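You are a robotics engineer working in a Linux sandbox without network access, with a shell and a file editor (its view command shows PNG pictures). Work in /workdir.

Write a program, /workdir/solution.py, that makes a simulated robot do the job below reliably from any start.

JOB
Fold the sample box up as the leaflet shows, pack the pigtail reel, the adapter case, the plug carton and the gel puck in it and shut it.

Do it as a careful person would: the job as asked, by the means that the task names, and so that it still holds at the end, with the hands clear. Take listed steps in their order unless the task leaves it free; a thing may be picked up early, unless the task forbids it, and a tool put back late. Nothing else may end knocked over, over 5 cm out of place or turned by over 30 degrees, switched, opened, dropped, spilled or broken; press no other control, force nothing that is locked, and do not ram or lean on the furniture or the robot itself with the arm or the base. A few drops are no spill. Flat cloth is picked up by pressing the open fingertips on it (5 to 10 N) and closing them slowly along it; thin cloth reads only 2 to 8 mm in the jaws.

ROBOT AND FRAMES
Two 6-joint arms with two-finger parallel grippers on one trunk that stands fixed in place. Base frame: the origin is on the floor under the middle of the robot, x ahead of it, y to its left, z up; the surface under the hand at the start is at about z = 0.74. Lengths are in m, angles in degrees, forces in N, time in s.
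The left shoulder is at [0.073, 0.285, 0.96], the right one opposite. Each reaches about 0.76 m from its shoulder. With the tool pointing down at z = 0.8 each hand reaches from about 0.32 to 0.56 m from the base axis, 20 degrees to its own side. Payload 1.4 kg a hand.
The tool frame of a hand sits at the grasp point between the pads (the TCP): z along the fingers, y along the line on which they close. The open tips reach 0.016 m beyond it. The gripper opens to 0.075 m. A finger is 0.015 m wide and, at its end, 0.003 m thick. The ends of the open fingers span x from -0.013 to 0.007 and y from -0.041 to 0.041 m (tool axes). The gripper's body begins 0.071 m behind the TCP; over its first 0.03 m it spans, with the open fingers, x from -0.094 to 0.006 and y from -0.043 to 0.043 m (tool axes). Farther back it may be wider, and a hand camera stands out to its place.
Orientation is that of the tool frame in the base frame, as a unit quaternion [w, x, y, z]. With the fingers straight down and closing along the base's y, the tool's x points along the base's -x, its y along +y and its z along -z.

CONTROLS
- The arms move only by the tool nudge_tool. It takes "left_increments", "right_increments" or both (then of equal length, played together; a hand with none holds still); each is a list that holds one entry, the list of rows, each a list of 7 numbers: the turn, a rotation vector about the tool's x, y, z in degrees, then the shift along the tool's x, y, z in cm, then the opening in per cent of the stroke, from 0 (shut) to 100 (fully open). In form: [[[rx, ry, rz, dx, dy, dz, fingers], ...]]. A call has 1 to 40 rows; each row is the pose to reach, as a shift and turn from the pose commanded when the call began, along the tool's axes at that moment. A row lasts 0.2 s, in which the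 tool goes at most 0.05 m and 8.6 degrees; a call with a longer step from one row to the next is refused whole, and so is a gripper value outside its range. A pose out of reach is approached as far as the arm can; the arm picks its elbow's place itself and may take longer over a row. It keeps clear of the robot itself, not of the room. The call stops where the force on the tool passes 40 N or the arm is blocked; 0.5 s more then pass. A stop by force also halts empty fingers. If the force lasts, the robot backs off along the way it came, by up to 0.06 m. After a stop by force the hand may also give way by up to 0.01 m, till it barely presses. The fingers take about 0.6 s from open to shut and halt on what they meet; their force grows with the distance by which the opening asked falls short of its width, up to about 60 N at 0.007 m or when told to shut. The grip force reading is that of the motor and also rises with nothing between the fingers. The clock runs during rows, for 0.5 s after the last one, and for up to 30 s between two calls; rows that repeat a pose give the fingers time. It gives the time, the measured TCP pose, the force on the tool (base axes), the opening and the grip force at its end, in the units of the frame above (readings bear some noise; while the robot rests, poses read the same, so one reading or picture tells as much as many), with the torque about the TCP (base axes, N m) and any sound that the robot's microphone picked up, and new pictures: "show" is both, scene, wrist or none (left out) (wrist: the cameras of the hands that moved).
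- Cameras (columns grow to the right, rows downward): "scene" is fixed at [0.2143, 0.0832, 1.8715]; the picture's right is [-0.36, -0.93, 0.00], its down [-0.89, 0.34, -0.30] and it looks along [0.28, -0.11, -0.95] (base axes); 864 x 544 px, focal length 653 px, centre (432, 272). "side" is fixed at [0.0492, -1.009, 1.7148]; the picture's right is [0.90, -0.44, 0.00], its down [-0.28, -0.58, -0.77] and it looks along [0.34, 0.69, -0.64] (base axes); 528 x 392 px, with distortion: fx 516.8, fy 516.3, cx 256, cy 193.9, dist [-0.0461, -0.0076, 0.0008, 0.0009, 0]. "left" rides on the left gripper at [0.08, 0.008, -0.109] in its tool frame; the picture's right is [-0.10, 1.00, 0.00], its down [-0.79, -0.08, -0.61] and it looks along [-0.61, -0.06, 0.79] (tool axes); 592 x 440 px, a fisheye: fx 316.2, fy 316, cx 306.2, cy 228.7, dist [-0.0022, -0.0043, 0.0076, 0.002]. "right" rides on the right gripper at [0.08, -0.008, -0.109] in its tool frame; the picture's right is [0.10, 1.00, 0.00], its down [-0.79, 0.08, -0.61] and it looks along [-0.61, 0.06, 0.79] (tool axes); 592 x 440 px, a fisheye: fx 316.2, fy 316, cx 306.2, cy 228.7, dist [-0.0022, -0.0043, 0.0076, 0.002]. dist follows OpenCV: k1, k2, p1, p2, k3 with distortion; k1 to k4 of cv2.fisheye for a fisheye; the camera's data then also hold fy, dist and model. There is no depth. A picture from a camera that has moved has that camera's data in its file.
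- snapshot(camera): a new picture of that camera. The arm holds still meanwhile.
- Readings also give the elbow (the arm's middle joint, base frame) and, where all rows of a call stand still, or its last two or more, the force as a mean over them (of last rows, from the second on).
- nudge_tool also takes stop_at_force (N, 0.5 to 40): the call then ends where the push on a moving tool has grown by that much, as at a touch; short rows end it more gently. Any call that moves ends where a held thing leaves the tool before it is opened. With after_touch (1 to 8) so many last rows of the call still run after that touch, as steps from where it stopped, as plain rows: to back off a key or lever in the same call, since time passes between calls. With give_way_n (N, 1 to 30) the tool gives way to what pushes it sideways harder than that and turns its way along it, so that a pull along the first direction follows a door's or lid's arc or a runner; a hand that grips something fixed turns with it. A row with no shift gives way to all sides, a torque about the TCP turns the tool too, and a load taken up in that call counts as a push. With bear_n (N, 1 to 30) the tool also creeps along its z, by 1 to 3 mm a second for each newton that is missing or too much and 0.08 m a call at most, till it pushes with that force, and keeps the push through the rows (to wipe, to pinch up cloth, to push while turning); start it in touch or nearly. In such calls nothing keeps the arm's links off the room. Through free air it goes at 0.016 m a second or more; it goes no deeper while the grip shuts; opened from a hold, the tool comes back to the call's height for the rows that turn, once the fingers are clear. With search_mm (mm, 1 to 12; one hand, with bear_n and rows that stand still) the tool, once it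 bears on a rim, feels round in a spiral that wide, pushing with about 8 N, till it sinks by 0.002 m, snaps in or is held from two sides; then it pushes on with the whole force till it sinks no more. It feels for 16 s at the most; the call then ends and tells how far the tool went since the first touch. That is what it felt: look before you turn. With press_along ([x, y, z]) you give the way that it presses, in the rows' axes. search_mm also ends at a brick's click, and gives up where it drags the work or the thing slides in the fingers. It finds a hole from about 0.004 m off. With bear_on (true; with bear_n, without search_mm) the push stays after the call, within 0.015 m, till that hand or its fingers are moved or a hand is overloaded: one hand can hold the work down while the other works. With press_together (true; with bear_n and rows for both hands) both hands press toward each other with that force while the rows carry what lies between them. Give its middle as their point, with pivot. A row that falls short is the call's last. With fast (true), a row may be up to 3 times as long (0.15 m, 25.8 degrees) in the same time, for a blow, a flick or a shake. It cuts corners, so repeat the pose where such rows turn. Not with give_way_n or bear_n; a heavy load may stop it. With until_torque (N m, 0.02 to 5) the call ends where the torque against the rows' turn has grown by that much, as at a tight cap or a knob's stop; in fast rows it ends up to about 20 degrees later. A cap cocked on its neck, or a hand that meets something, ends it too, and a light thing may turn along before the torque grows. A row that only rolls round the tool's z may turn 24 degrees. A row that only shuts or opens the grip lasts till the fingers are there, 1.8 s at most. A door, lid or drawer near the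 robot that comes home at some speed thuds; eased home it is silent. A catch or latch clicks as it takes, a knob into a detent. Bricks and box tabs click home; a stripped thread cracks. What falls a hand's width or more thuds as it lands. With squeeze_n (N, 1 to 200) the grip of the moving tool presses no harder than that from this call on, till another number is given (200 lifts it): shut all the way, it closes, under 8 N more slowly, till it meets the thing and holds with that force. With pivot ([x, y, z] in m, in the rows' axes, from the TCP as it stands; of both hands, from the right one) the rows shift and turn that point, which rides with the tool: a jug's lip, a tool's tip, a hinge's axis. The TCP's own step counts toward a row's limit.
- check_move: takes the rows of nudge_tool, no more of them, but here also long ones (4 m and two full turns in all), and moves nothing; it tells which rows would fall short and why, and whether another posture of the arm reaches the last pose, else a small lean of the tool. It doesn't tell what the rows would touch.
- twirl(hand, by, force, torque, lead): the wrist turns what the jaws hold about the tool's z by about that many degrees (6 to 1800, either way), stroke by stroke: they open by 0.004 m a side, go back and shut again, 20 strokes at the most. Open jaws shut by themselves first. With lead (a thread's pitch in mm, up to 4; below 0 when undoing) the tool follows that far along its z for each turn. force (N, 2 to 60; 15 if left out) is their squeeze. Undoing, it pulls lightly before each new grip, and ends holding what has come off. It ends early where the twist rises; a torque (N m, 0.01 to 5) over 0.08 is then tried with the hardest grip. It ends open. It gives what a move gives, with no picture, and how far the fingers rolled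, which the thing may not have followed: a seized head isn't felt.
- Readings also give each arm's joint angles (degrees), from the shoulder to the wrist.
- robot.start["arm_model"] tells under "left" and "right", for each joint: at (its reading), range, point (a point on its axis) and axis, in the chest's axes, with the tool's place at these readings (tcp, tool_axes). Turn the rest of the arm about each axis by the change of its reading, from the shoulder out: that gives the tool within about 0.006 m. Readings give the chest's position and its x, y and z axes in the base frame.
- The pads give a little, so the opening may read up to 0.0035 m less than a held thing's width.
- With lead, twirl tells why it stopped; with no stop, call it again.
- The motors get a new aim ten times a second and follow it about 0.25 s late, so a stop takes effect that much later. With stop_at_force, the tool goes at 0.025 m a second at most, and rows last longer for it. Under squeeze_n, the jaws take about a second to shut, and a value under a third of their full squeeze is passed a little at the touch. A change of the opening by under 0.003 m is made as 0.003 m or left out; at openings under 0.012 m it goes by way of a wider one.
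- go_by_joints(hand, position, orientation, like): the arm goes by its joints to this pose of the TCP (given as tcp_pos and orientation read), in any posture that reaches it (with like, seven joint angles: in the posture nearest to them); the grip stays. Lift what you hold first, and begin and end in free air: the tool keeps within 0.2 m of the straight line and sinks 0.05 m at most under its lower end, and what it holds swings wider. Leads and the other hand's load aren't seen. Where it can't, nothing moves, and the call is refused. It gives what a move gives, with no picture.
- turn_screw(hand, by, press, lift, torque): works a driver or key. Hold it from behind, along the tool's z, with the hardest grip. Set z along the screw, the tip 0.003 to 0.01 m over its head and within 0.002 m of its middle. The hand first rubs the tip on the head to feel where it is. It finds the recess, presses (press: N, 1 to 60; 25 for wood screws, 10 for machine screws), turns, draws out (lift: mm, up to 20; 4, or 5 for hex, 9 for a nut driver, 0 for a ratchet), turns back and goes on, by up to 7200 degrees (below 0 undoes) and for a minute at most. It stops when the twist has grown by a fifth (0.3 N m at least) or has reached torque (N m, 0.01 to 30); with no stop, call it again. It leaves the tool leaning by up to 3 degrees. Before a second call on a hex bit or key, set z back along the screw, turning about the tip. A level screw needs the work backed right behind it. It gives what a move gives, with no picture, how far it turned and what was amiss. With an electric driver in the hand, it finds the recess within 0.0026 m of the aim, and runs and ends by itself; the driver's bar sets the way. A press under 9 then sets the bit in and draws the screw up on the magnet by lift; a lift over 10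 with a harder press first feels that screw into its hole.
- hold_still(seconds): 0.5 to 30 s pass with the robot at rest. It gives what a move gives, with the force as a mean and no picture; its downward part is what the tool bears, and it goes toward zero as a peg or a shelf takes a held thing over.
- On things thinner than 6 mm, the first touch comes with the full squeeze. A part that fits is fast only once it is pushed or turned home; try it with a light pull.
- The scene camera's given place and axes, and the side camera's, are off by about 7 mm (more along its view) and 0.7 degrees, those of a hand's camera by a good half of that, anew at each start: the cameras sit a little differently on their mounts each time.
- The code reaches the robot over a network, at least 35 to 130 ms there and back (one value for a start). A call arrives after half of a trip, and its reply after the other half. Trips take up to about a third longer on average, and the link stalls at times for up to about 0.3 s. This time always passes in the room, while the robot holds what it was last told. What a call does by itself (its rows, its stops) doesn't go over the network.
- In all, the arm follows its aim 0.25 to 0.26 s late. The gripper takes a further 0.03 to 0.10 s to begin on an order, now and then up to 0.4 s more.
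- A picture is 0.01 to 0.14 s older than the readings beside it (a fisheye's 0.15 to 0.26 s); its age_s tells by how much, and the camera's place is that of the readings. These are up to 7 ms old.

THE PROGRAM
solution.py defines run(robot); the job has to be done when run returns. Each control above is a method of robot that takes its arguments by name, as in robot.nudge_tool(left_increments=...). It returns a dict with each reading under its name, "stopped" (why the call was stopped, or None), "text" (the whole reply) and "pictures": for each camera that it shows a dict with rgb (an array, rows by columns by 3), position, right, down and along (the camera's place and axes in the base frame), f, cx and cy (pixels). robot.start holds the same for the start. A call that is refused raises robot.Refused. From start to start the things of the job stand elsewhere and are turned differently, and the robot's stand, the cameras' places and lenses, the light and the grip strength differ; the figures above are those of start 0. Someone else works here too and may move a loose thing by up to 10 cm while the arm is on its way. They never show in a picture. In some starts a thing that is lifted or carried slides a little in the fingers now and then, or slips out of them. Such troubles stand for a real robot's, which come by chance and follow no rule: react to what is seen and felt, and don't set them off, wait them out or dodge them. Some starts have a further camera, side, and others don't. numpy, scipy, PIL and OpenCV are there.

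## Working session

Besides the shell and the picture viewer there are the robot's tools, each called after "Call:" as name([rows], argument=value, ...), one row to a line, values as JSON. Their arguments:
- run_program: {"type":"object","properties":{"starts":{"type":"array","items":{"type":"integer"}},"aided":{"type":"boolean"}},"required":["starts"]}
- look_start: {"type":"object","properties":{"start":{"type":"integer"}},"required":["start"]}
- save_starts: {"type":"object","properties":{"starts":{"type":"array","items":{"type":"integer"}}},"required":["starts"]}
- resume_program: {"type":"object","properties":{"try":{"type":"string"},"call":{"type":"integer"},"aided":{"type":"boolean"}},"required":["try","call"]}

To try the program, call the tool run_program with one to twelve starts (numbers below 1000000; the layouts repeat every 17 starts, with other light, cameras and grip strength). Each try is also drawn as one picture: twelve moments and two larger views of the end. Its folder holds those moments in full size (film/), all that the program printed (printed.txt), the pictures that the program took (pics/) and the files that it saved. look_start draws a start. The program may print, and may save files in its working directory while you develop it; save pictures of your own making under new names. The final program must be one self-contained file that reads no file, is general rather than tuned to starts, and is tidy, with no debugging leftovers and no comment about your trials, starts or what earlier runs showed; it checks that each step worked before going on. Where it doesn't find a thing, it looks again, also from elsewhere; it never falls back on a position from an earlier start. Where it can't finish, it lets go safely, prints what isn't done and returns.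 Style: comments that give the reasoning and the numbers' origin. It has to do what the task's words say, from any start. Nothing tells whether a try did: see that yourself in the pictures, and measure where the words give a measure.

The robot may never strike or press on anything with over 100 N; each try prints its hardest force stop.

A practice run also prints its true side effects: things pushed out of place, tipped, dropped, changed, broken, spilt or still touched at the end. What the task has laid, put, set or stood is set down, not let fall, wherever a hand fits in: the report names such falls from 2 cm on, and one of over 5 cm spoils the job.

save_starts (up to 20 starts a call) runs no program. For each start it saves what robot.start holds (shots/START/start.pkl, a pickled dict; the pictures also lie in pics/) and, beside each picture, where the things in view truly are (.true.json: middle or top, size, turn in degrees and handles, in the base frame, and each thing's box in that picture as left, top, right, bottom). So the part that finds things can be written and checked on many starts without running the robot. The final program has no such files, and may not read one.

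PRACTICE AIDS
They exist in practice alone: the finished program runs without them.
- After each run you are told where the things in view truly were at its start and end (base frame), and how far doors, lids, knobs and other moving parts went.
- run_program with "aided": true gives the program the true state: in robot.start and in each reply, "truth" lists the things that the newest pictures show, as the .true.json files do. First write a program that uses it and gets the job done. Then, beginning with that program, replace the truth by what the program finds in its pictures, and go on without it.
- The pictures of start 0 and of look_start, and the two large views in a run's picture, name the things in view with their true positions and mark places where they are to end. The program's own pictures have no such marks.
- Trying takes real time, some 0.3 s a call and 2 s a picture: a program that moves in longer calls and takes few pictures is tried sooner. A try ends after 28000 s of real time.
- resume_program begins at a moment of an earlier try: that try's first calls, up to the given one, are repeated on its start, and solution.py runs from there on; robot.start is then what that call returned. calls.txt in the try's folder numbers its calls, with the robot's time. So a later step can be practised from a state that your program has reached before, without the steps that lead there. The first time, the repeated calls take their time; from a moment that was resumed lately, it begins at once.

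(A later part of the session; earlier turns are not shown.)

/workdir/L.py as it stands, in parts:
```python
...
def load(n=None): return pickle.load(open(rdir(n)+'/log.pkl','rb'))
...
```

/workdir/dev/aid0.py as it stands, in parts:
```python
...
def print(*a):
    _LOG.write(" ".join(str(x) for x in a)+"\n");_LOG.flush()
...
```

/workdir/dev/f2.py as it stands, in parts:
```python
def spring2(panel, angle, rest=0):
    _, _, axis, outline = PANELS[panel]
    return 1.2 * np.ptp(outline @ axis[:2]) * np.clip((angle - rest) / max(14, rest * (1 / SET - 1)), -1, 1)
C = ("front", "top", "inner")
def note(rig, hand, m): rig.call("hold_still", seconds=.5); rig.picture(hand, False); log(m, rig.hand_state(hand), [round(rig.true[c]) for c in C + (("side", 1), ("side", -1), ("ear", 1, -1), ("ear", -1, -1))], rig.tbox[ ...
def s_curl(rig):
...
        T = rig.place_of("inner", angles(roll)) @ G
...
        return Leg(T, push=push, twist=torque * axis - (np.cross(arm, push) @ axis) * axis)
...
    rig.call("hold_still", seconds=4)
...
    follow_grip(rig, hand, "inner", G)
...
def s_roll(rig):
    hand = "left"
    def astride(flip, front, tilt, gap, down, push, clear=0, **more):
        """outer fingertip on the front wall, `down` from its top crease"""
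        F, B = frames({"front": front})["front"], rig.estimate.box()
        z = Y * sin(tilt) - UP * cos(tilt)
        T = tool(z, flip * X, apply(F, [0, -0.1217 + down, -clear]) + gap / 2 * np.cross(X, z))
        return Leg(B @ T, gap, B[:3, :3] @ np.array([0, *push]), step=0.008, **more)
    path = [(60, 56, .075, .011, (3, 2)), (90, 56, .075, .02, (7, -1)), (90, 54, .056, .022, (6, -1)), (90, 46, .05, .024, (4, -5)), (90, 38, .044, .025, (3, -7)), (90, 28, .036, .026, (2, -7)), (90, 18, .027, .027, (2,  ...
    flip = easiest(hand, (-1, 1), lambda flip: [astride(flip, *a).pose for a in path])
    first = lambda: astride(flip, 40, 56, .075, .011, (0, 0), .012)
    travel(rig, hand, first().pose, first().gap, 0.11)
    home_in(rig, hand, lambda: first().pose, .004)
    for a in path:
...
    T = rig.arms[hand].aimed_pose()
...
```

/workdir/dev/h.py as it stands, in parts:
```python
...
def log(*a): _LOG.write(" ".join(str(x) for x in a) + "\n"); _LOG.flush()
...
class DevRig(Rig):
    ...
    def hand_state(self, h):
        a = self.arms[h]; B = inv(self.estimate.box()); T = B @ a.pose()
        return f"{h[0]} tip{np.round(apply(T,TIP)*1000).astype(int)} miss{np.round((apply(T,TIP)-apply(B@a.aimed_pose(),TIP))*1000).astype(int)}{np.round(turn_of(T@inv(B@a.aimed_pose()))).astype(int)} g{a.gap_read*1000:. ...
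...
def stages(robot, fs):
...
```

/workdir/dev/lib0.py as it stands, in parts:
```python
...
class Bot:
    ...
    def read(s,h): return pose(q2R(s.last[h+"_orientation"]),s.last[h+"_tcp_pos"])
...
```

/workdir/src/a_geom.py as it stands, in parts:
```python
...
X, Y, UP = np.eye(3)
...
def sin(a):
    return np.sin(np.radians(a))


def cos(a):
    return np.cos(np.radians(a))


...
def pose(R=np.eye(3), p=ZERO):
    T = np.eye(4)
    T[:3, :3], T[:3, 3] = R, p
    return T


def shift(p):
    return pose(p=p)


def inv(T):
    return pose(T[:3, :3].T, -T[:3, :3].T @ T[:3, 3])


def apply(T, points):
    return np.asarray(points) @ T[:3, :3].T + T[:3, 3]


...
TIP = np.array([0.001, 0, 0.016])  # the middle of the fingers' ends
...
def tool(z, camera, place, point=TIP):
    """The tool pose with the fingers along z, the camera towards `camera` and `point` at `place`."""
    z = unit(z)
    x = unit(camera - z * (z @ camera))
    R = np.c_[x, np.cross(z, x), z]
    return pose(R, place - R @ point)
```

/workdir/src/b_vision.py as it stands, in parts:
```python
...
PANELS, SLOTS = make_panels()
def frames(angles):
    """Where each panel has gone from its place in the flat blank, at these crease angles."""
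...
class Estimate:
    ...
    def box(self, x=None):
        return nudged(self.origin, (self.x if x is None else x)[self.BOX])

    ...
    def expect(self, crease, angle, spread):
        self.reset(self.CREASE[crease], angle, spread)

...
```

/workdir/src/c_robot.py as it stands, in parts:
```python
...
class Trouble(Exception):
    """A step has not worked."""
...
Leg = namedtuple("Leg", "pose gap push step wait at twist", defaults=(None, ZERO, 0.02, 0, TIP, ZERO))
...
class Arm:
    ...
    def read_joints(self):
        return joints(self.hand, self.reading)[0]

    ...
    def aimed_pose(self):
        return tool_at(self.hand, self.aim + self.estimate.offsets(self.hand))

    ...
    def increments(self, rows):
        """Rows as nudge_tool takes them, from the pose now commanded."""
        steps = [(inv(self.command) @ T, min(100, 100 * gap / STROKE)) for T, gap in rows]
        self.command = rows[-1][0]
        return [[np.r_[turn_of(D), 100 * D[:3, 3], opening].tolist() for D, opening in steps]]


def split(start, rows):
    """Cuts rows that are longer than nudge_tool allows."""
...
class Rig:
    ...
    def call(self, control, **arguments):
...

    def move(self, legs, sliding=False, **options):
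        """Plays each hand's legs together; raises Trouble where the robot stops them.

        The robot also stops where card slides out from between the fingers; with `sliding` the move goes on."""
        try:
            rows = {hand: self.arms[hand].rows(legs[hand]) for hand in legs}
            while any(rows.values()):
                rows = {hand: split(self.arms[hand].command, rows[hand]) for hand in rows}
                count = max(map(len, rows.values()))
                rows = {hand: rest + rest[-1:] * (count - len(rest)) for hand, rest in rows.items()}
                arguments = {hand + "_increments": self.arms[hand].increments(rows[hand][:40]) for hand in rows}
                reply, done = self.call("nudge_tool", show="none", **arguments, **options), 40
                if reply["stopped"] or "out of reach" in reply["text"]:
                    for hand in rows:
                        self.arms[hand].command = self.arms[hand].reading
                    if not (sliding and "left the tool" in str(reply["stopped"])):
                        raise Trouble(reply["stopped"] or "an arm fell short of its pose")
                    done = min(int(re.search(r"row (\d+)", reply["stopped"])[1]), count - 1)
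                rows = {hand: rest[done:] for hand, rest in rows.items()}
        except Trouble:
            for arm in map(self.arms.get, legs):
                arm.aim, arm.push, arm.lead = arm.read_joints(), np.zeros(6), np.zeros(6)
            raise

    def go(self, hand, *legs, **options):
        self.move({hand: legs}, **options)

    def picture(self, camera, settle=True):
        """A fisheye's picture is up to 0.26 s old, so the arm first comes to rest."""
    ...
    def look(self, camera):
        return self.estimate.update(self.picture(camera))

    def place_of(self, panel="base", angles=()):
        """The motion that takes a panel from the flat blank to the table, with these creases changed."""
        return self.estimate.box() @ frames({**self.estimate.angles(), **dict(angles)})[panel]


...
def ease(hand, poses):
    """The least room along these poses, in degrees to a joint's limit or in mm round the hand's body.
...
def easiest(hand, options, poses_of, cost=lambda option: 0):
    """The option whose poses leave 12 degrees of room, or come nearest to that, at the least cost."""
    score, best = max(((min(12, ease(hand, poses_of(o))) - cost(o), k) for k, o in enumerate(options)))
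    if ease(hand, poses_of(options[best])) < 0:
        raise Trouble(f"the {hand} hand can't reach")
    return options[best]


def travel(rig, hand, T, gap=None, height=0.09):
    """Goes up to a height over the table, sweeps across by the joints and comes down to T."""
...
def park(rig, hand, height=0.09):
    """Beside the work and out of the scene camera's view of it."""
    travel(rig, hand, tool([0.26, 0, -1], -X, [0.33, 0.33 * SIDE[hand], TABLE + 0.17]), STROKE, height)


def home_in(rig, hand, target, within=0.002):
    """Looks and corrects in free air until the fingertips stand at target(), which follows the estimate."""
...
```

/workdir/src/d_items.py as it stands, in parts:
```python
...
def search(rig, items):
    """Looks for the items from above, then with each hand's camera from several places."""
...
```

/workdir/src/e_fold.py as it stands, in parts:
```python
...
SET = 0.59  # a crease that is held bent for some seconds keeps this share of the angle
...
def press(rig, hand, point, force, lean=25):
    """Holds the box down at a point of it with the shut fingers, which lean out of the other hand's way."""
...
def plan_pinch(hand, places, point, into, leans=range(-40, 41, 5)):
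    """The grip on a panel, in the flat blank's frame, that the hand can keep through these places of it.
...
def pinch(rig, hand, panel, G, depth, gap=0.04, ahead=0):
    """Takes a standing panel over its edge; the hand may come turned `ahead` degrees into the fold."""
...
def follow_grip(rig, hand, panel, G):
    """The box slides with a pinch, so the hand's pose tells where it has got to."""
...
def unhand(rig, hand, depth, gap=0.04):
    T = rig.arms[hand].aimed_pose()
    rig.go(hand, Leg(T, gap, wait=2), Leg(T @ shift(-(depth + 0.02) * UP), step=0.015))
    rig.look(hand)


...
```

```bash
cd /workdir && ./lg | grep -v look | cut -c1-260
```

```text
open l tip[  0 -69  35] miss[ 0 -1  4][-1  1  0] g20.2/2 F[ 2 -2  3] [88, 36, 106, 85, 86, 89, 89] [0.388, 0.024, 0.741] 0
down l tip[  0 -68   8] miss[  0   0 -12][-1  1  0] g21.6/1 F[-2  0  2] [90, 44, 117, 87, 87, 90, 90] [0.388, 0.024, 0.741] 0
shut l tip[ -1 -76   7] miss[ -1  -3 -13][-1  1  0] g8.4/60 F[-2  1 -2] [91, 57, 123, 88, 88, 90, 90] [0.388, 0.024, 0.741] 0
held l tip[ -1 -76   7] miss[ -1  -3 -13][-1  1  0] g8.4/60 F[-2  1 -3] [91, 57, 122, 88, 88, 90, 90] [0.388, 0.024, 0.741] 0
light l tip[ -1 -76   7] miss[ -1  -3 -13][-1  1  0] g8.6/20 F[-1  2 -4] [91, 59, 121, 88, 88, 90, 90] [0.388, 0.024, 0.741] 0
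15 l tip[ -1 -76   5] miss[ -1  -3 -13][-1  1  0] g8.6/21 F[ 0  1 11] [91, 60, 120, 88, 88, 90, 90] [0.388, 0.024, 0.741] 0
22 l tip[ -1 -76   4] miss[ -1  -3 -14][-1  1  0] g8.6/21 F[ 1  2 17] [90, 60, 119, 88, 88, 90, 90] [0.388, 0.024, 0.741] 0
28 l tip[ -1 -77   3] miss[ -1  -4 -15][-1  1  0] g8.6/21 F[ 1  3 24] [90, 61, 119, 88, 88, 90, 90] [0.388, 0.024, 0.741] 0
33 l tip[ -1 -76   0] miss[ -1  -4 -18][-1  1  0] g9.0/17 F[ 1  2 26] [90, 61, 119, 88, 88, 90, 90] [0.388, 0.024, 0.741] 0
let go l tip[  0 -76   4] miss[  0  -3 -12][-1  1  0] g30.0/1 F[0 3 1] [89, 51, 113, 88, 88, 90, 90] [0.388, 0.024, 0.741] 0
=== mark click call 423 t=583
```

```bash
cd /workdir && python3 - <<'EOF'
s=open('dev/f2.py').read()
head=s[:s.index("def s_let")]
body='''C = ("front", "top", "inner")
def note(rig, hand, m): rig.call("hold_still", seconds=.5); rig.picture(hand, False); log(m, rig.hand_state(hand), [round(rig.true[c]) for c in C + (("side", 1), ("side", -1), ("ear", 1, -1), ("ear", -1, -1))], rig.tbox["centre"], rig.tbox["tilt"])
def s_curl(rig):
    hand, top = "left", 92
    def angles(roll): return {"front": np.interp(roll, (0, 20), (51, 45)), "top": roll}
    def leg(roll, torque):
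        T = rig.place_of("inner", angles(roll)) @ G
        push, axis = -(1 + 20 * torque) * UP, -rig.estimate.box()[:3, 0]
        arm = apply(T, TIP) - apply(rig.place_of("top", angles(roll)), PANELS["top"][1])
        return Leg(T, push=push, twist=torque * axis - (np.cross(arm, push) @ axis) * axis)
    G = plan_pinch(hand, [rig.place_of("inner", angles(roll)) for roll in (0, top / 2, top)], (0, -0.1225), Y, range(-20, 21, 5))
    log("lean", G[:3, 2], G[:3, 0])
    pinch(rig, hand, "front", G, 0.052)
    rig.look(hand); log("depth", apply(inv(rig.place_of("front")) @ rig.arms[hand].pose(), TIP))
    for rolls in ((10, 20), (30, 45), (60, 75, top)):
        rig.go(hand, *[leg(roll, min(.28, roll * .02)) for roll in rolls], squeeze_n=25, sliding=True); note(rig, hand, rolls)
    rig.call("hold_still", seconds=4)
    rig.go(hand, *[leg(roll, spring2("top", roll, SET * top)) for roll in np.linspace(top, SET * top, 6)], sliding=True); note(rig, hand, "back")
    for c, a in angles(SET * top).items(): rig.estimate.expect(c, a, 5)
    follow_grip(rig, hand, "inner", G)
    unhand(rig, hand, 0.052); park(rig, hand)
    press(rig, "right", (0, 0.06), 22, 35); rig.note("held", "right")
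def s_roll(rig):
    hand = "left"
    def astride(flip, front, tilt, gap, down, push, clear=0, **more):
        """outer fingertip on the front wall, `down` from its top crease"""
        F, B = frames({"front": front})["front"], rig.estimate.box()
        z = Y * sin(tilt) - UP * cos(tilt)
        T = tool(z, flip * X, apply(F, [0, -0.1217 + down, -clear]) + gap / 2 * np.cross(X, z))
        return Leg(B @ T, gap, B[:3, :3] @ np.array([0, *push]), step=0.008, **more)
    path = [(60, 56, .075, .011, (3, 2)), (90, 56, .075, .02, (7, -1)), (90, 54, .056, .022, (6, -1)), (90, 46, .05, .024, (4, -5)), (90, 38, .044, .025, (3, -7)), (90, 28, .036, .026, (2, -7)), (90, 18, .027, .027, (2, -7)), (90, 10, .019, .028, (2, -6)), (90, 3, .0, .028, (2, -4))]
    flip = easiest(hand, (-1, 1), lambda flip: [astride(flip, *a).pose for a in path])
    first = lambda: astride(flip, 40, 56, .075, .011, (0, 0), .012)
    travel(rig, hand, first().pose, first().gap, 0.11)
    home_in(rig, hand, lambda: first().pose, .004)
    for a in path:
        rig.go(hand, astride(flip, *a, wait=2), sliding=True, squeeze_n=25); note(rig, hand, a)
    rig.go(hand, astride(flip, *a, wait=4), sliding=True, squeeze_n=200); note(rig, hand, a)
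    rig.call("hold_still", seconds=4); note(rig, hand, "held")
    T = rig.arms[hand].aimed_pose()
    rig.go(hand, Leg(T, wait=1), Leg(T, .03, wait=4), Leg(shift(.05 * UP) @ T), sliding=True); note(rig, hand, "let go")
def run(robot): stages(robot, [("front", None), ("curl", s_curl), ("roll", s_roll)])
'''
open('dev/f2.py','w').write(head+body)
EOF
echo "030_start8 front" > resume.txt; ./mk f2
```

```text
(no output)
```

Call:
resume_program(try="030_start8", call=283, aided=true)

```text
start 8: the program ran to its end; ended at 534 s after 80 calls; force stops 0; side effects: wb box is still touched; wb box inner is still touched; picture: runs/038_start8/film.png
truly, at the start (base frame, m): sample box middle [0.405, -0.031, 0.741], turned -89.0 degrees; pigtail reel middle [0.48, 0.312, 0.75], turned 4.0 degrees; sample box inside top [0.406, -0.031, 0.743], turned -89.0 degrees; adapter case middle [0.579, -0.227, 0.75], turned -121.0 degrees; plug carton middle [0.269, 0.209, 0.749], turned -17.0 degrees; gel puck middle [0.45, -0.275, 0.749], turned 174.0 degrees; sample box left front ear middle [0.302, 0.082, 0.741], turned to -0.0 degrees (shut 90.0, open 0.0); sample box left side middle [0.403, 0.083, 0.741], turned to 0.0 degrees (shut 90.0, open 0.0); sample box front wall middle [0.305, -0.032, 0.741], turned to -0.0 degrees (shut 90.0, open 0.0); sample box wall top middle [0.279, -0.032, 0.741], turned to -0.0 degrees (shut 90.0, open 0.0); sample box inner wall middle [0.254, -0.032, 0.741], turned to 0.0 degrees (shut 90.0, open 0.0); sample box left back ear middle [0.502, 0.084, 0.741], turned to 0.0 degrees (shut 90.0, open 0.0); sample box back wall middle [0.504, -0.03, 0.741], turned to -0.0 degrees (shut 90.0, open 0.0); sample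 box right front ear middle [0.304, -0.146, 0.741], turned to -0.0 degrees (shut 90.0, open 0.0); sample box left lid wing middle [0.6, 0.076, 0.741], turned to 0.0 degrees (shut 90.0, open 0.0); sample box right side middle [0.406, -0.145, 0.741], turned to 0.0 degrees (shut 90.0, open 0.0)
truly, at the end (base frame, m): sample box middle [0.39, 0.029, 0.741], turned 180.0 degrees; pigtail reel middle [0.355, 0.446, 0.75], turned 17.0 degrees; sample box inside top [0.39, 0.027, 0.743], turned 180.0 degrees; adapter case middle [0.453, -0.444, 0.75], turned 179.0 degrees; plug carton middle [0.461, 0.48, 0.749], turned 0.0 degrees; gel puck middle [0.366, -0.446, 0.749], turned 83.0 degrees; sample box inner wall middle [0.39, 0.106, 0.795], turned to 34.5 degrees (shut 90.0, open 0.0); sample box back wall middle [0.39, -0.07, 0.741], turned to 0.0 degrees (shut 90.0, open 0.0); sample box wall top middle [0.39, 0.128, 0.783], turned to 62.1 degrees (shut 90.0, open 0.0); sample box front wall middle [0.39, 0.118, 0.761], turned to 57.7 degrees (shut 90.0, open 0.0); sample box right back ear middle [0.32, -0.048, 0.768], turned to 81.8 degrees (shut 90.0, open 0.0); sample box left back ear middle [0.461, -0.048, 0.768], turned to 81.1 degrees (shut 90.0, open 0.0); sample box right front ear middle [0.323, 0.106, 0.768], turned to 81.9 degrees (shut 90.0, open 0.0); sample box left front ear middle [0.458, 0.106, 0.768], turned to 82.4 degrees (shut 90.0, open 0.0); sample box right side middle [0.295, 0.029, 0.764], turned to 80.2 degrees (shut 90.0, open 0.0); sample box left side middle [0.486, 0.029, 0.764], turned to 80.3 degrees (shut 90.0, open 0.0)
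truly, parts that move: sample box left front ear turns from 90 (shut) to 0 (open) degrees: -0 at the start, -0 to 99.8 on the way, 82.4 at the end; sample box left side turns from 90 (shut) to 0 (open) degrees: 0 at the start, 0 to 90.4 on the way, 80.3 at the end; sample box front wall turns from 90 (shut) to 0 (open) degrees: -0 at the start, -0 to 91.6 on the way, 57.7 at the end; sample box wall top turns from 90 (shut) to 0 (open) degrees: -0 at the start, -0 to 98.5 on the way, 62.1 at the end; sample box inner wall turns from 90 (shut) to 0 (open) degrees: 0 at the start, -0.2 to 58.9 on the way, 34.5 at the end; sample box left back ear turns from 90 (shut) to 0 (open) degrees: 0 at the start, 0 to 82.3 on the way, 81.1 at the end; sample box back wall turns from 90 (shut) to 0 (open) degrees: -0 at the start, -0 to -0 on the way, 0 at the end; sample box right front ear turns from 90 (shut) to 0 (open) degrees: -0 at the start, -0 to 108.1 on the way, 81.9 at the end
```

```bash
cd /workdir && ./lg | grep -v look | cut -c1-260
```

```text
lean [-0.259  0.966  0.   ] [ 0.966  0.259 -0.   ]
depth [ 0.002 -0.122  0.   ]
(10, 20) l tip[   2 -108   33] miss[ 2  0 -1][ 0 -1  0] g2.7/26 F[-1  0  6] [48, 14, 3, 78, 78, 82, 82] [0.395, 0.031, 0.742] 0
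(30, 45) l tip[   2 -107   34] miss[2 1 0][0 0 0] g2.7/27 F[0 0 8] [48, 40, 3, 78, 78, 82, 82] [0.395, 0.031, 0.742] 0
(60, 75, 92) l tip[   1 -108   32] miss[ 1  0 -2][ 0 -1  0] g2.5/26 F[ 0 -2  6] [37, 95, 4, 78, 78, 82, 82] [0.393, 0.029, 0.742] 0
back l tip[   4 -111   32] miss[ 4 -3 -2][-1 -1  0] g2.5/25 F[-1  1  0] [37, 61, 1, 78, 78, 82, 82] [0.389, 0.029, 0.742] 0
[318] held: r tip[ 4 63 -2] miss[ 4  3 -6][1 0 0] g0.0/43 F[ 3 -1 23] box 0.390 0.029 0 y180 t0 e[-4 -1  0]-1 S-=81/77
=== mark curl call 319 t=490
(60, 56, 0.075, 0.011, (3, 2)) l tip[  0 -70  62] miss[0 3 0][0 0 0] g74.8/1 F[-2 -2 -3] [68, 54, 1, 78, 81, 83, 85] [0.39, 0.029, 0.741] 0
(90, 56, 0.075, 0.02, (7, -1)) l tip[  1 -55  57] miss[ 1  1 -1][0 0 0] g74.8/1 F[ 0 -6  1] [92, 50, 1, 78, 81, 102, 99] [0.39, 0.029, 0.741] 0
(90, 54, 0.056, 0.022, (6, -1)) l tip[  3 -60  45] miss[ 2  1 -2][0 0 0] g55.9/2 F[ 2 -3  1] [92, 52, 2, 78, 81, 103, 99] [0.39, 0.029, 0.741] 0
(90, 46, 0.05, 0.024, (4, -5)) l tip[  2 -60  40] miss[ 1  1 -1][ 0  0 -1] g49.1/2 F[ 1 -2  3] [91, 63, 7, 81, 84, 106, 100] [0.39, 0.028, 0.741] 0
(90, 38, 0.044, 0.025, (3, -7)) l tip[  1 -61  33] miss[ 1 -1 -2][-1  0  0] g45.1/0 F[ 1 -1  3] [91, 79, 9, 87, 87, 108, 100] [0.39, 0.028, 0.741] 0
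[341] !! stopped in row 4 (left hand): the held thing left the tool; the commanded pose is now the measured one ['stopped in row 4 (left hand): the held thing left the tool; the commanded pose is now the measured one']
(90, 28, 0.036, 0.026, (2, -7)) l tip[  1 -62  32] miss[1 0 3][ 1 -1  0] g34.7/1 F[ 1 -4  9] [91, 91, 10, 92, 90, 105, 97] [0.39, 0.028, 0.741] 0
(90, 18, 0.027, 0.027, (2, -7)) l tip[  1 -63  33] miss[1 3 9][ 1 -1  0] g30.0/21 F[ 2 -5 12] [91, 89, 17, 92, 90, 103, 96] [0.39, 0.028, 0.741] 0
(90, 10, 0.019, 0.028, (2, -6)) l tip[  1 -64  34] miss[ 1  5 13][ 1 -1  0] g26.5/19 F[ 2 -3 13] [91, 86, 29, 92, 89, 100, 94] [0.39, 0.028, 0.741] 0
(90, 3, 0.0, 0.028, (2, -4)) l tip[  1 -70  30] miss[ 1  8 11][2 0 0] g14.5/22 F[ 2 -3 10] [90, 98, 57, 90, 90, 90, 91] [0.39, 0.028, 0.741] 0
(90, 3, 0.0, 0.028, (2, -4)) l tip[  1 -70  30] miss[ 1  8 11][2 0 0] g14.1/60 F[ 2 -4 10] [90, 98, 58, 90, 90, 90, 90] [0.39, 0.028, 0.741] 0
held l tip[  1 -71  30] miss[ 1  7 11][2 0 0] g13.9/60 F[ 2 -5 10] [89, 98, 59, 90, 90, 90, 90] [0.391, 0.028, 0.741] 0
let go l tip[  3 -79  64] miss[ 3 -1 -5][-1  0  0] g29.8/0 F[0 1 0] [58, 62, 34, 80, 80, 82, 82] [0.39, 0.029, 0.741] 0
=== mark roll call 363 t=534
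```

```bash
cd /workdir && python3 - <<'EOF'
s=open('dev/f2.py').read()
s=s[:s.index("def s_roll")]+'''def s_roll(rig):
    hand = "left"
    def astride(flip, front, tilt, gap, height, push, clear=0, twist=0, **more):
        """outer fingertip on the front wall, `height` from its foot"""
        F, B = frames({"front": front})["front"], rig.estimate.box()
        z = Y * sin(tilt) - UP * cos(tilt)
        T = tool(z, flip * X, apply(F, [0, -0.0765 - height, -clear]) + gap / 2 * np.cross(X, z))
        return Leg(B @ T, gap, B[:3, :3] @ np.array([0, *push]), step=0.008, twist=-twist * B[:3, 0], **more)
    def sticking(top, inner, height, push):
        P = apply(frames({"front": 90, "top": top, "inner": inner})["inner"], [0, -0.1284 - .033, 0]) - [0, -.078, height + .0015]
        return 90, max(0, np.degrees(np.arctan2(P[2], P[1]))), np.linalg.norm(P), height, push
    path = [(60, 56, .075, .034, (3, 2)), (90, 56, .075, .025, (7, -1)), sticking(52, 1, .024, (6, -1)), sticking(65, 4, .023, (4, -4)), sticking(80, 8, .022, (3, -6)), sticking(92, 12, .021, (2, -8)), sticking(95, 25, .019, (2, -8)), sticking(95, 40, .017, (3, -6)), sticking(95, 56, .015, (4, -3)), (90, 0, .0, .015, (4, 0), 0, .1)]
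    log([(round(a[1]), round(a[2] * 1000)) for a in path])
    flip = easiest(hand, (-1, 1), lambda flip: [astride(flip, *a).pose for a in path])
    first = lambda: astride(flip, 40, 56, .075, .034, (0, 0), .012)
    travel(rig, hand, first().pose, first().gap, 0.11)
    home_in(rig, hand, lambda: first().pose, .004)
    for k, a in enumerate(path):
        rig.go(hand, astride(flip, *a, wait=2), sliding=True, squeeze_n=25); note(rig, hand, k)
    rig.go(hand, astride(flip, *a, wait=4), sliding=True, squeeze_n=200); note(rig, hand, "hard")
    rig.call("hold_still", seconds=4); note(rig, hand, "held")
    rig.go(hand, astride(flip, *a, wait=4), sliding=True, squeeze_n=10); note(rig, hand, "light")
    T = rig.arms[hand].aimed_pose()
    rig.go(hand, Leg(T, wait=1), Leg(T, .03, wait=4), sliding=True); note(rig, hand, "let go")
def run(robot): stages(robot, [("front", None), ("curl", s_curl), ("roll", s_roll)])
'''
open('dev/f2.py','w').write(s)
EOF
echo "038_start8 curl" > resume.txt; ./mk f2
```

```text
(no output)
```

Call:
resume_program(try="038_start8", call=319, aided=true)

```text
start 8: the program ran to its end; ended at 539 s after 51 calls; force stops 0; side effects: wb box inner is still touched; picture: runs/039_start8/film.png
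truly, at the start (base frame, m): sample box middle [0.405, -0.031, 0.741], turned -89.0 degrees; pigtail reel middle [0.48, 0.312, 0.75], turned 4.0 degrees; sample box inside top [0.406, -0.031, 0.743], turned -89.0 degrees; adapter case middle [0.579, -0.227, 0.75], turned -121.0 degrees; plug carton middle [0.269, 0.209, 0.749], turned -17.0 degrees; gel puck middle [0.45, -0.275, 0.749], turned 174.0 degrees; sample box left front ear middle [0.302, 0.082, 0.741], turned to -0.0 degrees (shut 90.0, open 0.0); sample box left side middle [0.403, 0.083, 0.741], turned to 0.0 degrees (shut 90.0, open 0.0); sample box front wall middle [0.305, -0.032, 0.741], turned to -0.0 degrees (shut 90.0, open 0.0); sample box wall top middle [0.279, -0.032, 0.741], turned to -0.0 degrees (shut 90.0, open 0.0); sample box inner wall middle [0.254, -0.032, 0.741], turned to 0.0 degrees (shut 90.0, open 0.0); sample box left back ear middle [0.502, 0.084, 0.741], turned to 0.0 degrees (shut 90.0, open 0.0); sample box back wall middle [0.504, -0.03, 0.741], turned to -0.0 degrees (shut 90.0, open 0.0); sample box right front ear middle [0.304, -0.146, 0.741], turned to -0.0 degrees (shut 90.0, open 0.0); sample box left lid wing middle [0.6, 0.076, 0.741], turned to 0.0 degrees (shut 90.0, open 0.0); sample box right side middle [0.406, -0.145, 0.741], turned to 0.0 degrees (shut 90.0, open 0.0)
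truly, at the end (base frame, m): sample box middle [0.395, 0.029, 0.742], turned 180.0 degrees; pigtail reel middle [0.355, 0.446, 0.75], turned 17.0 degrees; sample box inside top [0.395, 0.027, 0.743], turned 180.0 degrees; adapter case middle [0.453, -0.444, 0.75], turned 179.0 degrees; plug carton middle [0.461, 0.48, 0.749], turned 0.0 degrees; gel puck middle [0.366, -0.446, 0.749], turned 83.0 degrees; sample box inner wall middle [0.396, 0.087, 0.77], turned to 61.7 degrees (shut 90.0, open 0.0); sample box wall top middle [0.396, 0.104, 0.787], turned to 83.1 degrees (shut 90.0, open 0.0); sample box front wall middle [0.396, 0.106, 0.764], turned to 87.2 degrees (shut 90.0, open 0.0); sample box back wall middle [0.395, -0.071, 0.741], turned to -0.0 degrees (shut 90.0, open 0.0); sample box right back ear middle [0.328, -0.048, 0.764], turned to 81.7 degrees (shut 90.0, open 0.0); sample box left front ear middle [0.459, 0.102, 0.765], turned to 89.4 degrees (shut 90.0, open 0.0); sample box right front ear middle [0.333, 0.103, 0.765], turned to 89.4 degrees (shut 90.0, open 0.0); sample box left back ear middle [0.461, -0.048, 0.764], turned to 82.5 degrees (shut 90.0, open 0.0); sample box right side middle [0.303, 0.029, 0.764], turned to 89.0 degrees (shut 90.0, open 0.0); sample box left side middle [0.487, 0.028, 0.764], turned to 89.0 degrees (shut 90.0, open 0.0)
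truly, parts that move: sample box left front ear turns from 90 (shut) to 0 (open) degrees: -0 at the start, -0 to 100.3 on the way, 89.4 at the end; sample box left side turns from 90 (shut) to 0 (open) degrees: 0 at the start, 0 to 90.4 on the way, 89 at the end; sample box front wall turns from 90 (shut) to 0 (open) degrees: -0 at the start, -0 to 91.6 on the way, 87.2 at the end; sample box wall top turns from 90 (shut) to 0 (open) degrees: -0 at the start, -0 to 98 on the way, 83.1 at the end; sample box inner wall turns from 90 (shut) to 0 (open) degrees: 0 at the start, -0.2 to 74.8 on the way, 61.7 at the end; sample box left back ear turns from 90 (shut) to 0 (open) degrees: 0 at the start, 0 to 90 on the way, 82.5 at the end; sample box back wall turns from 90 (shut) to 0 (open) degrees: -0 at the start, -0 to 1.3 on the way, -0 at the end; sample box right front ear turns from 90 (shut) to 0 (open) degrees: -0 at the start, -0 to 108.2 on the way, 89.4 at the end
```

```bash
cd /workdir && ./lg | grep -v look | cut -c1-260
```

```text
[(56, 75), (56, 75), (55, 56), (45, 54), (33, 49), (23, 44), (16, 39), (9, 33), (3, 26), (0, 0)]
0 l tip[  0 -70  62] miss[0 3 0][0 0 0] g74.8/1 F[-2 -1 -2] [68, 54, 1, 78, 81, 84, 85] [0.39, 0.029, 0.741] 0
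1 l tip[  1 -55  57] miss[ 1  1 -1][0 0 0] g74.8/2 F[ 0 -4  1] [92, 50, 1, 78, 81, 102, 99] [0.39, 0.029, 0.741] 0
2 l tip[  2 -60  46] miss[ 2  2 -3][-1  0  0] g56.7/1 F[ 1 -3  1] [92, 52, 1, 78, 81, 103, 99] [0.39, 0.029, 0.741] 0
3 l tip[  1 -58  42] miss[ 1  1 -2][ 0  0 -1] g53.8/0 F[ 0 -3  1] [92, 60, 7, 80, 83, 106, 100] [0.39, 0.029, 0.741] 0
4 l tip[  0 -58  36] miss[ 0  0 -1][0 1 0] g49.8/0 F[ 0 -2  3] [91, 75, 10, 86, 86, 108, 100] [0.39, 0.028, 0.741] 0
5 l tip[  0 -57  28] miss[ 0  0 -3][0 0 0] g46.0/1 F[ 2 -2  7] [91, 88, 13, 92, 90, 106, 100] [0.39, 0.028, 0.741] 0
6 l tip[  0 -58  29] miss[0 1 3][1 0 0] g39.9/6 F[ 2 -3 11] [91, 85, 24, 92, 90, 104, 96] [0.39, 0.028, 0.741] 0
[347] !! stopped in row 4 (left hand): the held thing left the tool; the commanded pose is now the measured one ['stopped in row 4 (left hand): the held thing left the tool; the commanded pose is now the measured one']
7 l tip[  1 -60  20] miss[ 1  2 -1][0 0 0] g32.8/2 F[ 1 -3  6] [90, 97, 36, 90, 90, 90, 90] [0.39, 0.028, 0.741] 0
[351] !! stopped in row 3 (left hand): the held thing left the tool; the commanded pose is now the measured one ['stopped in row 3 (left hand): the held thing left the tool; the commanded pose is now the measured one']
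8 l tip[ -1 -51  17] miss[-1 15  0][2 1 0] g24.4/4 F[ 2 -2  2] [90, 98, 52, 90, 90, 90, 90] [0.394, 0.015, 0.741] 0
9 l tip[ -3 -54  20] miss[-3 24  3][5 0 0] g19.3/22 F[ 1 -1  1] [89, 97, 62, 90, 90, 90, 90] [0.395, 0.013, 0.743] 1
hard l tip[ -3 -54  20] miss[-3 24  4][5 0 0] g18.3/57 F[ 1 -2  2] [89, 93, 67, 90, 90, 90, 90] [0.395, 0.013, 0.743] 1
held l tip[ -4 -54  20] miss[-4 24  4][5 0 0] g17.2/52 F[ 2 -1  4] [88, 88, 74, 90, 90, 90, 90] [0.395, 0.013, 0.743] 1
light l tip[ -4 -54  20] miss[-4 24  4][5 0 0] g17.4/14 F[1 0 2] [88, 88, 75, 90, 90, 90, 90] [0.395, 0.013, 0.743] 1
let go l tip[ -5 -68  19] miss[-5 10  3][2 1 0] g29.6/0 F[2 0 2] [87, 83, 62, 89, 89, 89, 89] [0.395, 0.029, 0.742] 0
=== mark roll call 370 t=539
```

```bash
cd /workdir && sed -n '344,354p' runs/039_start8/calls.txt | cut -c1-250; python3 - <<'EOF'
exec(open('L.py').read())
st,e,arms=pickle.load(open('runs/039_start8/ck_roll.pkl','rb'))
print(st['reply']['right_contact_force'], st['reply']['right_tcp_pos'], arms['right']['command'][:3,3])
st,e,arms=pickle.load(open('runs/038_start8/ck_roll.pkl','rb'))
print(st['reply']['right_contact_force'], st['reply']['right_tcp_pos'], arms['right']['command'][:3,3])
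st,e,arms=pickle.load(open('runs/038_start8/ck_curl.pkl','rb'))
print(st['reply']['right_contact_force'], st['reply']['right_tcp_pos'], arms['right']['command'][:3,3])
EOF
```

```text
344 513.7 s nudge_tool
345 514.7 s hold_still
346 514.8 s snapshot
347 516.5 s nudge_tool
348 517.2 s nudge_tool
349 518.3 s hold_still
350 518.3 s snapshot
351 519.9 s nudge_tool
352 520.7 s nudge_tool
353 521.7 s hold_still
354 521.8 s snapshot
[0.1, -0.2, 0.8] [0.3862, -0.0323, 0.7593] [ 0.35  -0.092  0.682]
[0.5, -0.2, 1.0] [0.3863, -0.0326, 0.7582] [ 0.35  -0.092  0.682]
[-1.9, 0.7, 24.6] [0.3845, -0.0347, 0.7526] [ 0.35  -0.092  0.682]
```

```bash
cd /workdir && python3 - <<'EOF'
s=open('src/c_robot.py').read()
old=s[s.index("    def move(self, legs, sliding"):s.index("    def go(self")]
new='''    def move(self, legs, sliding=False, **options):
        """Plays each hand's legs together; raises Trouble where the robot stops them.

        The robot also stops where card slides out from between the fingers; with `sliding` the move
        then goes on. A stop takes the push off both hands, so the other one is told its pose again."""
        try:
            rows = {hand: self.arms[hand].rows(legs[hand]) for hand in legs}
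            while any(rows.values()):
                rows = {hand: split(self.arms[hand].command, rows[hand]) for hand in rows}
                count = max(map(len, rows.values()))
                rows = {hand: rest + rest[-1:] * (count - len(rest)) for hand, rest in rows.items()}
                arguments = {hand + "_increments": self.arms[hand].increments(rows[hand][:40]) for hand in rows}
                reply, done = self.call("nudge_tool", show="none", **arguments, **options), 40
                if reply["stopped"] or "out of reach" in reply["text"]:
                    for hand, arm in self.arms.items():
                        rows.setdefault(hand, [(arm.command, arm.gap)] * count)
                        arm.command = arm.reading
                    if not (sliding and "left the tool" in str(reply["stopped"])):
                        raise Trouble(reply["stopped"] or "an arm fell short of its pose")
                    done = min(int(re.search(r"row (\\d+)", reply["stopped"])[1]), count - 1)
                rows = {hand: rest[done:] for hand, rest in rows.items()}
        except Trouble:
            for arm in self.arms.values():
                arm.aim, arm.push, arm.lead = arm.read_joints(), np.zeros(6), np.zeros(6)
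            raise

'''
open('src/c_robot.py','w').write(s.replace(old,new))
s=open('dev/f2.py').read()
s=s.replace("sticking(95, 25, .019, (2, -8)), sticking(95, 40, .017, (3, -6)), sticking(95, 56, .015, (4, -3)), (90, 0, .0, .015, (4, 0), 0, .1)]",
 "(90, 13, .04, .018, (2, -9)), (90, 4, .033, .015, (3, -7)), (90, -2, .026, .014, (4, -3))]")
old=s[s.index("    rig.go(hand, astride(flip, *a, wait=4), sliding=True, squeeze_n=200)"):s.index("    T = rig.arms[hand].aimed_pose()\n    rig.go(hand, Leg(T, wait=1), Leg(T, .03")]
new='''    for tilt, width, n, w in ((2, .018, 40, 4), (6, .012, 40, 4), (6, .01, 200, 10), (-2, .01, 30, 4), (0, .01, 10, 5)):
        rig.go(hand, astride(flip, 90, tilt, width, .014, (3, -1), 0, .1, wait=w)._replace(gap=0), sliding=True, squeeze_n=n); note(rig, hand, (tilt, n))
'''
open('dev/f2.py','w').write(s.replace(old,new))
EOF
./mk f2
```

```text
(no output)
```

Call:
resume_program(try="038_start8", call=319, aided=true)

```text
start 8: the program ran to its end; ended at 541 s after 54 calls; force stops 0; side effects: wb box is still touched; picture: runs/040_start8/film.png
truly, at the start (base frame, m): sample box middle [0.405, -0.031, 0.741], turned -89.0 degrees; pigtail reel middle [0.48, 0.312, 0.75], turned 4.0 degrees; sample box inside top [0.406, -0.031, 0.743], turned -89.0 degrees; adapter case middle [0.579, -0.227, 0.75], turned -121.0 degrees; plug carton middle [0.269, 0.209, 0.749], turned -17.0 degrees; gel puck middle [0.45, -0.275, 0.749], turned 174.0 degrees; sample box left front ear middle [0.302, 0.082, 0.741], turned to -0.0 degrees (shut 90.0, open 0.0); sample box left side middle [0.403, 0.083, 0.741], turned to 0.0 degrees (shut 90.0, open 0.0); sample box front wall middle [0.305, -0.032, 0.741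], turned to -0.0 degrees (shut 90.0, open 0.0); sample box wall top middle [0.279, -0.032, 0.741], turned to -0.0 degrees (shut 90.0, open 0.0); sample box inner wall middle [0.254, -0.032, 0.741], turned to 0.0 degrees (shut 90.0, open 0.0); sample box left back ear middle [0.502, 0.084, 0.741], turned to 0.0 degrees (shut 90.0, open 0.0); sample box back wall middle [0.504, -0.03, 0.741], turned to -0.0 degrees (shut 90.0, open 0.0); sample box right front ear middle [0.304, -0.146, 0.741], turned to -0.0 degrees (shut 90.0, open 0.0); sample box left lid wing middle [0.6, 0.076, 0.741], turned to 0.0 degrees (shut 90.0, open 0.0); sample box right side middle [0.406, -0.145, 0.741], turned to 0.0 degrees (shut 90.0, open 0.0)
truly, at the end (base frame, m): sample box middle [0.391, 0.028, 0.741], turned 180.0 degrees; pigtail reel middle [0.355, 0.446, 0.75], turned 17.0 degrees; sample box inside top [0.391, 0.026, 0.743], turned 180.0 degrees; adapter case middle [0.453, -0.444, 0.75], turned 179.0 degrees; plug carton middle [0.461, 0.48, 0.749], turned 0.0 degrees; gel puck middle [0.366, -0.446, 0.749], turned 83.0 degrees; sample box inner wall middle [0.391, 0.097, 0.767], turned to 108.2 degrees (shut 90.0, open 0.0); sample box front wall middle [0.391, 0.104, 0.764], turned to 89.7 degrees (shut 90.0, open 0.0); sample box wall top middle [0.391, 0.101, 0.788], turned to 69.8 degrees (shut 90.0, open 0.0); sample box back wall middle [0.391, -0.072, 0.741], turned to 0.0 degrees (shut 90.0, open 0.0); sample box right front ear middle [0.327, 0.101, 0.765], turned to 89.6 degrees (shut 90.0, open 0.0); sample box right back ear middle [0.324, -0.049, 0.765], turned to 81.8 degrees (shut 90.0, open 0.0); sample box left back ear middle [0.458, -0.049, 0.765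], turned to 81.4 degrees (shut 90.0, open 0.0); sample box right side middle [0.299, 0.028, 0.764], turned to 88.3 degrees (shut 90.0, open 0.0); sample box left side middle [0.483, 0.028, 0.764], turned to 88.3 degrees (shut 90.0, open 0.0); sample box lid middle [0.391, -0.166, 0.742], turned to -0.0 degrees (shut 90.0, open 0.0)
truly, parts that move: sample box left front ear turns from 90 (shut) to 0 (open) degrees: -0 at the start, -0 to 100.5 on the way, 89.6 at the end; sample box left side turns from 90 (shut) to 0 (open) degrees: 0 at the start, 0 to 90.4 on the way, 88.3 at the end; sample box front wall turns from 90 (shut) to 0 (open) degrees: -0 at the start, -0 to 91.6 on the way, 89.7 at the end; sample box wall top turns from 90 (shut) to 0 (open) degrees: -0 at the start, -0 to 98.2 on the way, 69.8 at the end; sample box inner wall turns from 90 (shut) to 0 (open) degrees: 0 at the start, 0 to 108.4 on the way, 108.2 at the end; sample box left back ear turns from 90 (shut) to 0 (open) degrees: 0 at the start, 0 to 81.4 on the way, 81.4 at the end; sample box back wall turns from 90 (shut) to 0 (open) degrees: -0 at the start, -0 to -0 on the way, 0 at the end; sample box right front ear turns from 90 (shut) to 0 (open) degrees: -0 at the start, -0 to 108.5 on the way, 89.6 at the end
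```

```bash
cd /workdir && ./lg | grep -v look | cut -c1-200 | tail -n +7
```

```text
5 l tip[  1 -57  28] miss[ 1  1 -3][1 0 0] g46.0/0 F[ 0 -2  7] [91, 88, 13, 92, 90, 107, 100] [0.39, 0.028, 0.741] 0
[344] !! stopped in row 4 (left hand): the held thing left the tool; the commanded pose is now the measured one ['stopped in row 4 (left hand): the held thing left the tool; the commanded pose is now 
6 l tip[  1 -57  31] miss[1 1 7][0 0 0] g40.1/1 F[ 3 -5 13] [91, 86, 19, 92, 90, 104, 98] [0.39, 0.028, 0.741] 0
7 l tip[  2 -60  17] miss[ 2  1 -1][0 0 0] g31.9/3 F[ 1 -3  6] [91, 98, 41, 90, 90, 91, 91] [0.39, 0.028, 0.741] 0
[351] !! stopped in row 3 (left hand): the held thing left the tool; the commanded pose is now the measured one ['stopped in row 3 (left hand): the held thing left the tool; the commanded pose is now 
8 l tip[  2 -62  15] miss[2 3 0][1 0 0] g25.8/5 F[ 2 -6  3] [90, 98, 53, 90, 90, 90, 90] [0.39, 0.028, 0.741] 0
(2, 40) l tip[  1 -67  16] miss[1 2 0][1 0 0] g17.2/33 F[ 0 -4  0] [88, 85, 79, 89, 89, 90, 90] [0.391, 0.028, 0.742] 0
(6, 40) l tip[  1 -69  16] miss[1 3 0][1 0 0] g12.2/32 F[-2 -2  2] [89, 72, 102, 88, 88, 90, 90] [0.391, 0.028, 0.741] 0
(6, 200) l tip[  1 -70  16] miss[1 3 0][1 0 0] g10.5/61 F[-4  3  1] [90, 70, 108, 88, 88, 90, 90] [0.391, 0.028, 0.741] 0
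(-2, 30) l tip[  1 -71  16] miss[1 2 0][1 0 0] g8.8/26 F[ 0 -4  2] [90, 72, 108, 88, 88, 90, 90] [0.391, 0.028, 0.741] 0
(0, 10) l tip[  1 -71  16] miss[1 2 0][1 0 0] g9.0/14 F[-1 -1  1] [90, 72, 108, 88, 88, 90, 90] [0.391, 0.028, 0.741] 0
let go l tip[  0 -71  16] miss[0 2 1][1 0 0] g30.0/0 F[-2  0  0] [90, 70, 108, 88, 88, 90, 90] [0.391, 0.028, 0.741] 0
=== mark roll call 373 t=541
```

```bash
cd /workdir && cat >> dev/f2.py <<'EOF'
def s_click(rig):
    hand = "left"; B = rig.estimate.box()
    for c, a in (("front", 90), ("top", 72), ("inner", 108), (("side", 1), 88), (("side", -1), 88), (("ear", 1, -1), 90), (("ear", -1, -1), 90)): rig.estimate.expect(c, a, 1.5)
    T = rig.arms[hand].aimed_pose()
    def on(h): return rig.estimate.box() @ tool(-UP, Y, np.array([0, -.072, .05 + h]))
    log("ease", [ease(hand, [rig.estimate.box() @ tool(-UP, c, np.array([0, -.072, .05]))]) for c in (X, Y, -X, -Y)])
    rig.go(hand, Leg(shift(.05 * UP) @ T)); travel(rig, hand, on(.012), 0, .07)
    home_in(rig, hand, lambda: on(.012), .003)
    for f in (5, 12, 20, 27, 33):
        rig.go(hand, Leg(on(0), push=-f * UP, step=.005, wait=3)); note(rig, hand, f)
    rig.go(hand, Leg(on(0)), Leg(on(.03))); note(rig, hand, "off"); log(rig.reply["text"][-300:], list(rig.reply))
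def run(robot): stages(robot, [("roll", None), ("click", s_click)])
EOF
echo "040_start8 roll" > resume.txt; ./mk f2
```

```text
(no output)
```

Call:
resume_program(try="040_start8", call=373, aided=true)

```text
start 8: the program ran to its end; ended at 568 s after 29 calls; force stops 0; side effects: wb box is still touched; wb box left back ear is still touched; picture: runs/041_start8/film.png
truly, at the start (base frame, m): sample box middle [0.405, -0.031, 0.741], turned -89.0 degrees; pigtail reel middle [0.48, 0.312, 0.75], turned 4.0 degrees; sample box inside top [0.406, -0.031, 0.743], turned -89.0 degrees; adapter case middle [0.579, -0.227, 0.75], turned -121.0 degrees; plug carton middle [0.269, 0.209, 0.749], turned -17.0 degrees; gel puck middle [0.45, -0.275, 0.749], turned 174.0 degrees; sample box left front ear middle [0.302, 0.082, 0.741], turned to -0.0 degrees (shut 90.0, open 0.0); sample box left side middle [0.403, 0.083, 0.741], turned to 0.0 degrees (shut 90.0, open 0.0); sample box front wall middle [0.305, -0.032, 0.741], turned to -0.0 degrees (shut 90.0, open 0.0); sample box wall top middle [0.279, -0.032, 0.741], turned to -0.0 degrees (shut 90.0, open 0.0); sample box inner wall middle [0.254, -0.032, 0.741], turned to 0.0 degrees (shut 90.0, open 0.0); sample box left back ear middle [0.502, 0.084, 0.741], turned to 0.0 degrees (shut 90.0, open 0.0); sample box back wall middle [0.504, -0.03, 0.741], turned to -0.0 degrees (shut 90.0, open 0.0); sample box right front ear middle [0.304, -0.146, 0.741], turned to -0.0 degrees (shut 90.0, open 0.0); sample box left lid wing middle [0.6, 0.076, 0.741], turned to 0.0 degrees (shut 90.0, open 0.0); sample box right side middle [0.406, -0.145, 0.741], turned to 0.0 degrees (shut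 90.0, open 0.0)
truly, at the end (base frame, m): sample box middle [0.391, 0.028, 0.741], turned 180.0 degrees; pigtail reel middle [0.355, 0.446, 0.75], turned 17.0 degrees; sample box inside top [0.391, 0.026, 0.743], turned 180.0 degrees; adapter case middle [0.453, -0.444, 0.75], turned 179.0 degrees; plug carton middle [0.461, 0.48, 0.749], turned 0.0 degrees; gel puck middle [0.366, -0.446, 0.749], turned 83.0 degrees; sample box back wall middle [0.391, -0.072, 0.741], turned to 0.0 degrees (shut 90.0, open 0.0); sample box wall top middle [0.391, 0.101, 0.788], turned to 70.1 degrees (shut 90.0, open 0.0); sample box right back ear middle [0.324, -0.049, 0.765], turned to 81.8 degrees (shut 90.0, open 0.0); sample box left back ear middle [0.458, -0.049, 0.765], turned to 81.4 degrees (shut 90.0, open 0.0); sample box inner wall middle [0.391, 0.097, 0.767], turned to 106.8 degrees (shut 90.0, open 0.0); sample box front wall middle [0.391, 0.104, 0.764], turned to 89.6 degrees (shut 90.0, open 0.0); sample box right front ear middle [0.327, 0.101, 0.765], turned to 89.6 degrees (shut 90.0, open 0.0); sample box right side middle [0.299, 0.028, 0.764], turned to 88.3 degrees (shut 90.0, open 0.0); sample box left side middle [0.483, 0.028, 0.764], turned to 88.3 degrees (shut 90.0, open 0.0); sample box lid middle [0.391, -0.166, 0.742], turned to -0.0 degrees (shut 90.0, open 0.0)
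truly, parts that move: sample box left front ear turns from 90 (shut) to 0 (open) degrees: -0 at the start, -0 to 100.5 on the way, 89.6 at the end; sample box left side turns from 90 (shut) to 0 (open) degrees: 0 at the start, 0 to 90.4 on the way, 88.3 at the end; sample box front wall turns from 90 (shut) to 0 (open) degrees: -0 at the start, -0 to 91.6 on the way, 89.6 at the end; sample box wall top turns from 90 (shut) to 0 (open) degrees: -0 at the start, -0 to 98.2 on the way, 70.1 at the end; sample box inner wall turns from 90 (shut) to 0 (open) degrees: 0 at the start, 0 to 108.4 on the way, 106.8 at the end; sample box left back ear turns from 90 (shut) to 0 (open) degrees: 0 at the start, 0 to 81.4 on the way, 81.4 at the end; sample box back wall turns from 90 (shut) to 0 (open) degrees: -0 at the start, -0 to -0 on the way, 0 at the end; sample box right front ear turns from 90 (shut) to 0 (open) degrees: -0 at the start, -0 to 108.5 on the way, 89.6 at the end
```

```bash
cd /workdir && ./lg | cut -c1-500
```

```text
ease [np.float64(35.125722213976296), np.float64(1.6692315453872908), np.float64(-29.814725456801966), np.float64(37.38742082856668)]
[377] look left n111 l tip[  2 -68  64] miss[1 3 1][ 1  0 -1] g0.0/46 F[0 0 1] box 0.391 0.028 0 y180 t0 e[-4 -2  0]-1 front=90/90 top=70/72 inner=108/108 S+=88/89 E+-=90/90 E++=82/84 S-=88/89 E--=90/90 E-+=81/83
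[380] look left n111 l tip[  2 -69  62] miss[2 2 1][ 1  0 -2] g0.0/46 F[1 0 1] box 0.391 0.028 0 y180 t0 e[-4 -2  0]-1 
[383] look left n110 l tip[  1 -71  62] miss[1 1 0][ 0  0 -2] g0.0/46 F[1 1 0] box 0.391 0.028 0 y180 t0 e[-4 -2  0]-1 
5 l tip[  6 -76  48] miss[ 7 -3 -2][-1 -1 -2] g0.0/46 F[1 0 9] [90, 70, 108, 88, 88, 90, 90] [0.391, 0.028, 0.741] 0
12 l tip[  7 -75  47] miss[ 7 -3 -3][-1 -1 -2] g0.0/46 F[ 2 -1 15] [90, 70, 107, 88, 88, 90, 90] [0.391, 0.028, 0.741] 0
20 l tip[  8 -77  47] miss[ 8 -5 -3][-1 -1 -2] g0.0/46 F[ 1  0 21] [90, 70, 107, 88, 88, 90, 90] [0.391, 0.028, 0.741] 0
27 l tip[ 12 -79  41] miss[12 -7 -8][-2 -2 -2] g0.0/46 F[ 0  1 26] [90, 70, 107, 88, 88, 90, 90] [0.391, 0.028, 0.741] 0
33 l tip[ 12 -80  40] miss[12 -8 -9][-2 -2 -2] g0.0/46 F[ 0  0 31] [90, 70, 107, 88, 88, 90, 90] [0.391, 0.028, 0.741] 0
off l tip[  0 -72  82] miss[0 0 2][ 0  0 -2] g0.0/46 F[ 0 -1 -1] [90, 70, 107, 88, 88, 90, 90] [0.391, 0.028, 0.741] 0
ight_wrist_torque: [0.17, -0.04, 0.02]
right_finger_gap: 0.0
right_finger_force: 42.5
right_joint angles: [24.8, 45.9, 0.0, 104.4, 12.5, 58.5, 24.8]
right_elbow: [0.2502, -0.2121, 1.1439]
chest position: [-0.0004, 0.0001, 0.9601]
chest axes: [[1.0, 0.0, 0.0003], [0.0, 1.0, 0.0], [-0.0003, 0.0, 1.0]] ['stopped', 'text', 'time', 'left_tcp_pos', 'left_orientation', 'left_contact_force', 'left_mean force', 'left_wrist_torque', 'left_finger_gap', 'left_finger_force', 'left_joint angles', 'left_elbow', 'right_tcp_pos', 'right_orientation', 'right_contact_force', 'right_mean force', 'right_wrist_torque', 'right_finger_gap', 'right_finger_force', 'right_joint angles', 'right_elbow', 'chest position', 'chest axes', 'truth', 'pict
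=== mark click call 402 t=568
```

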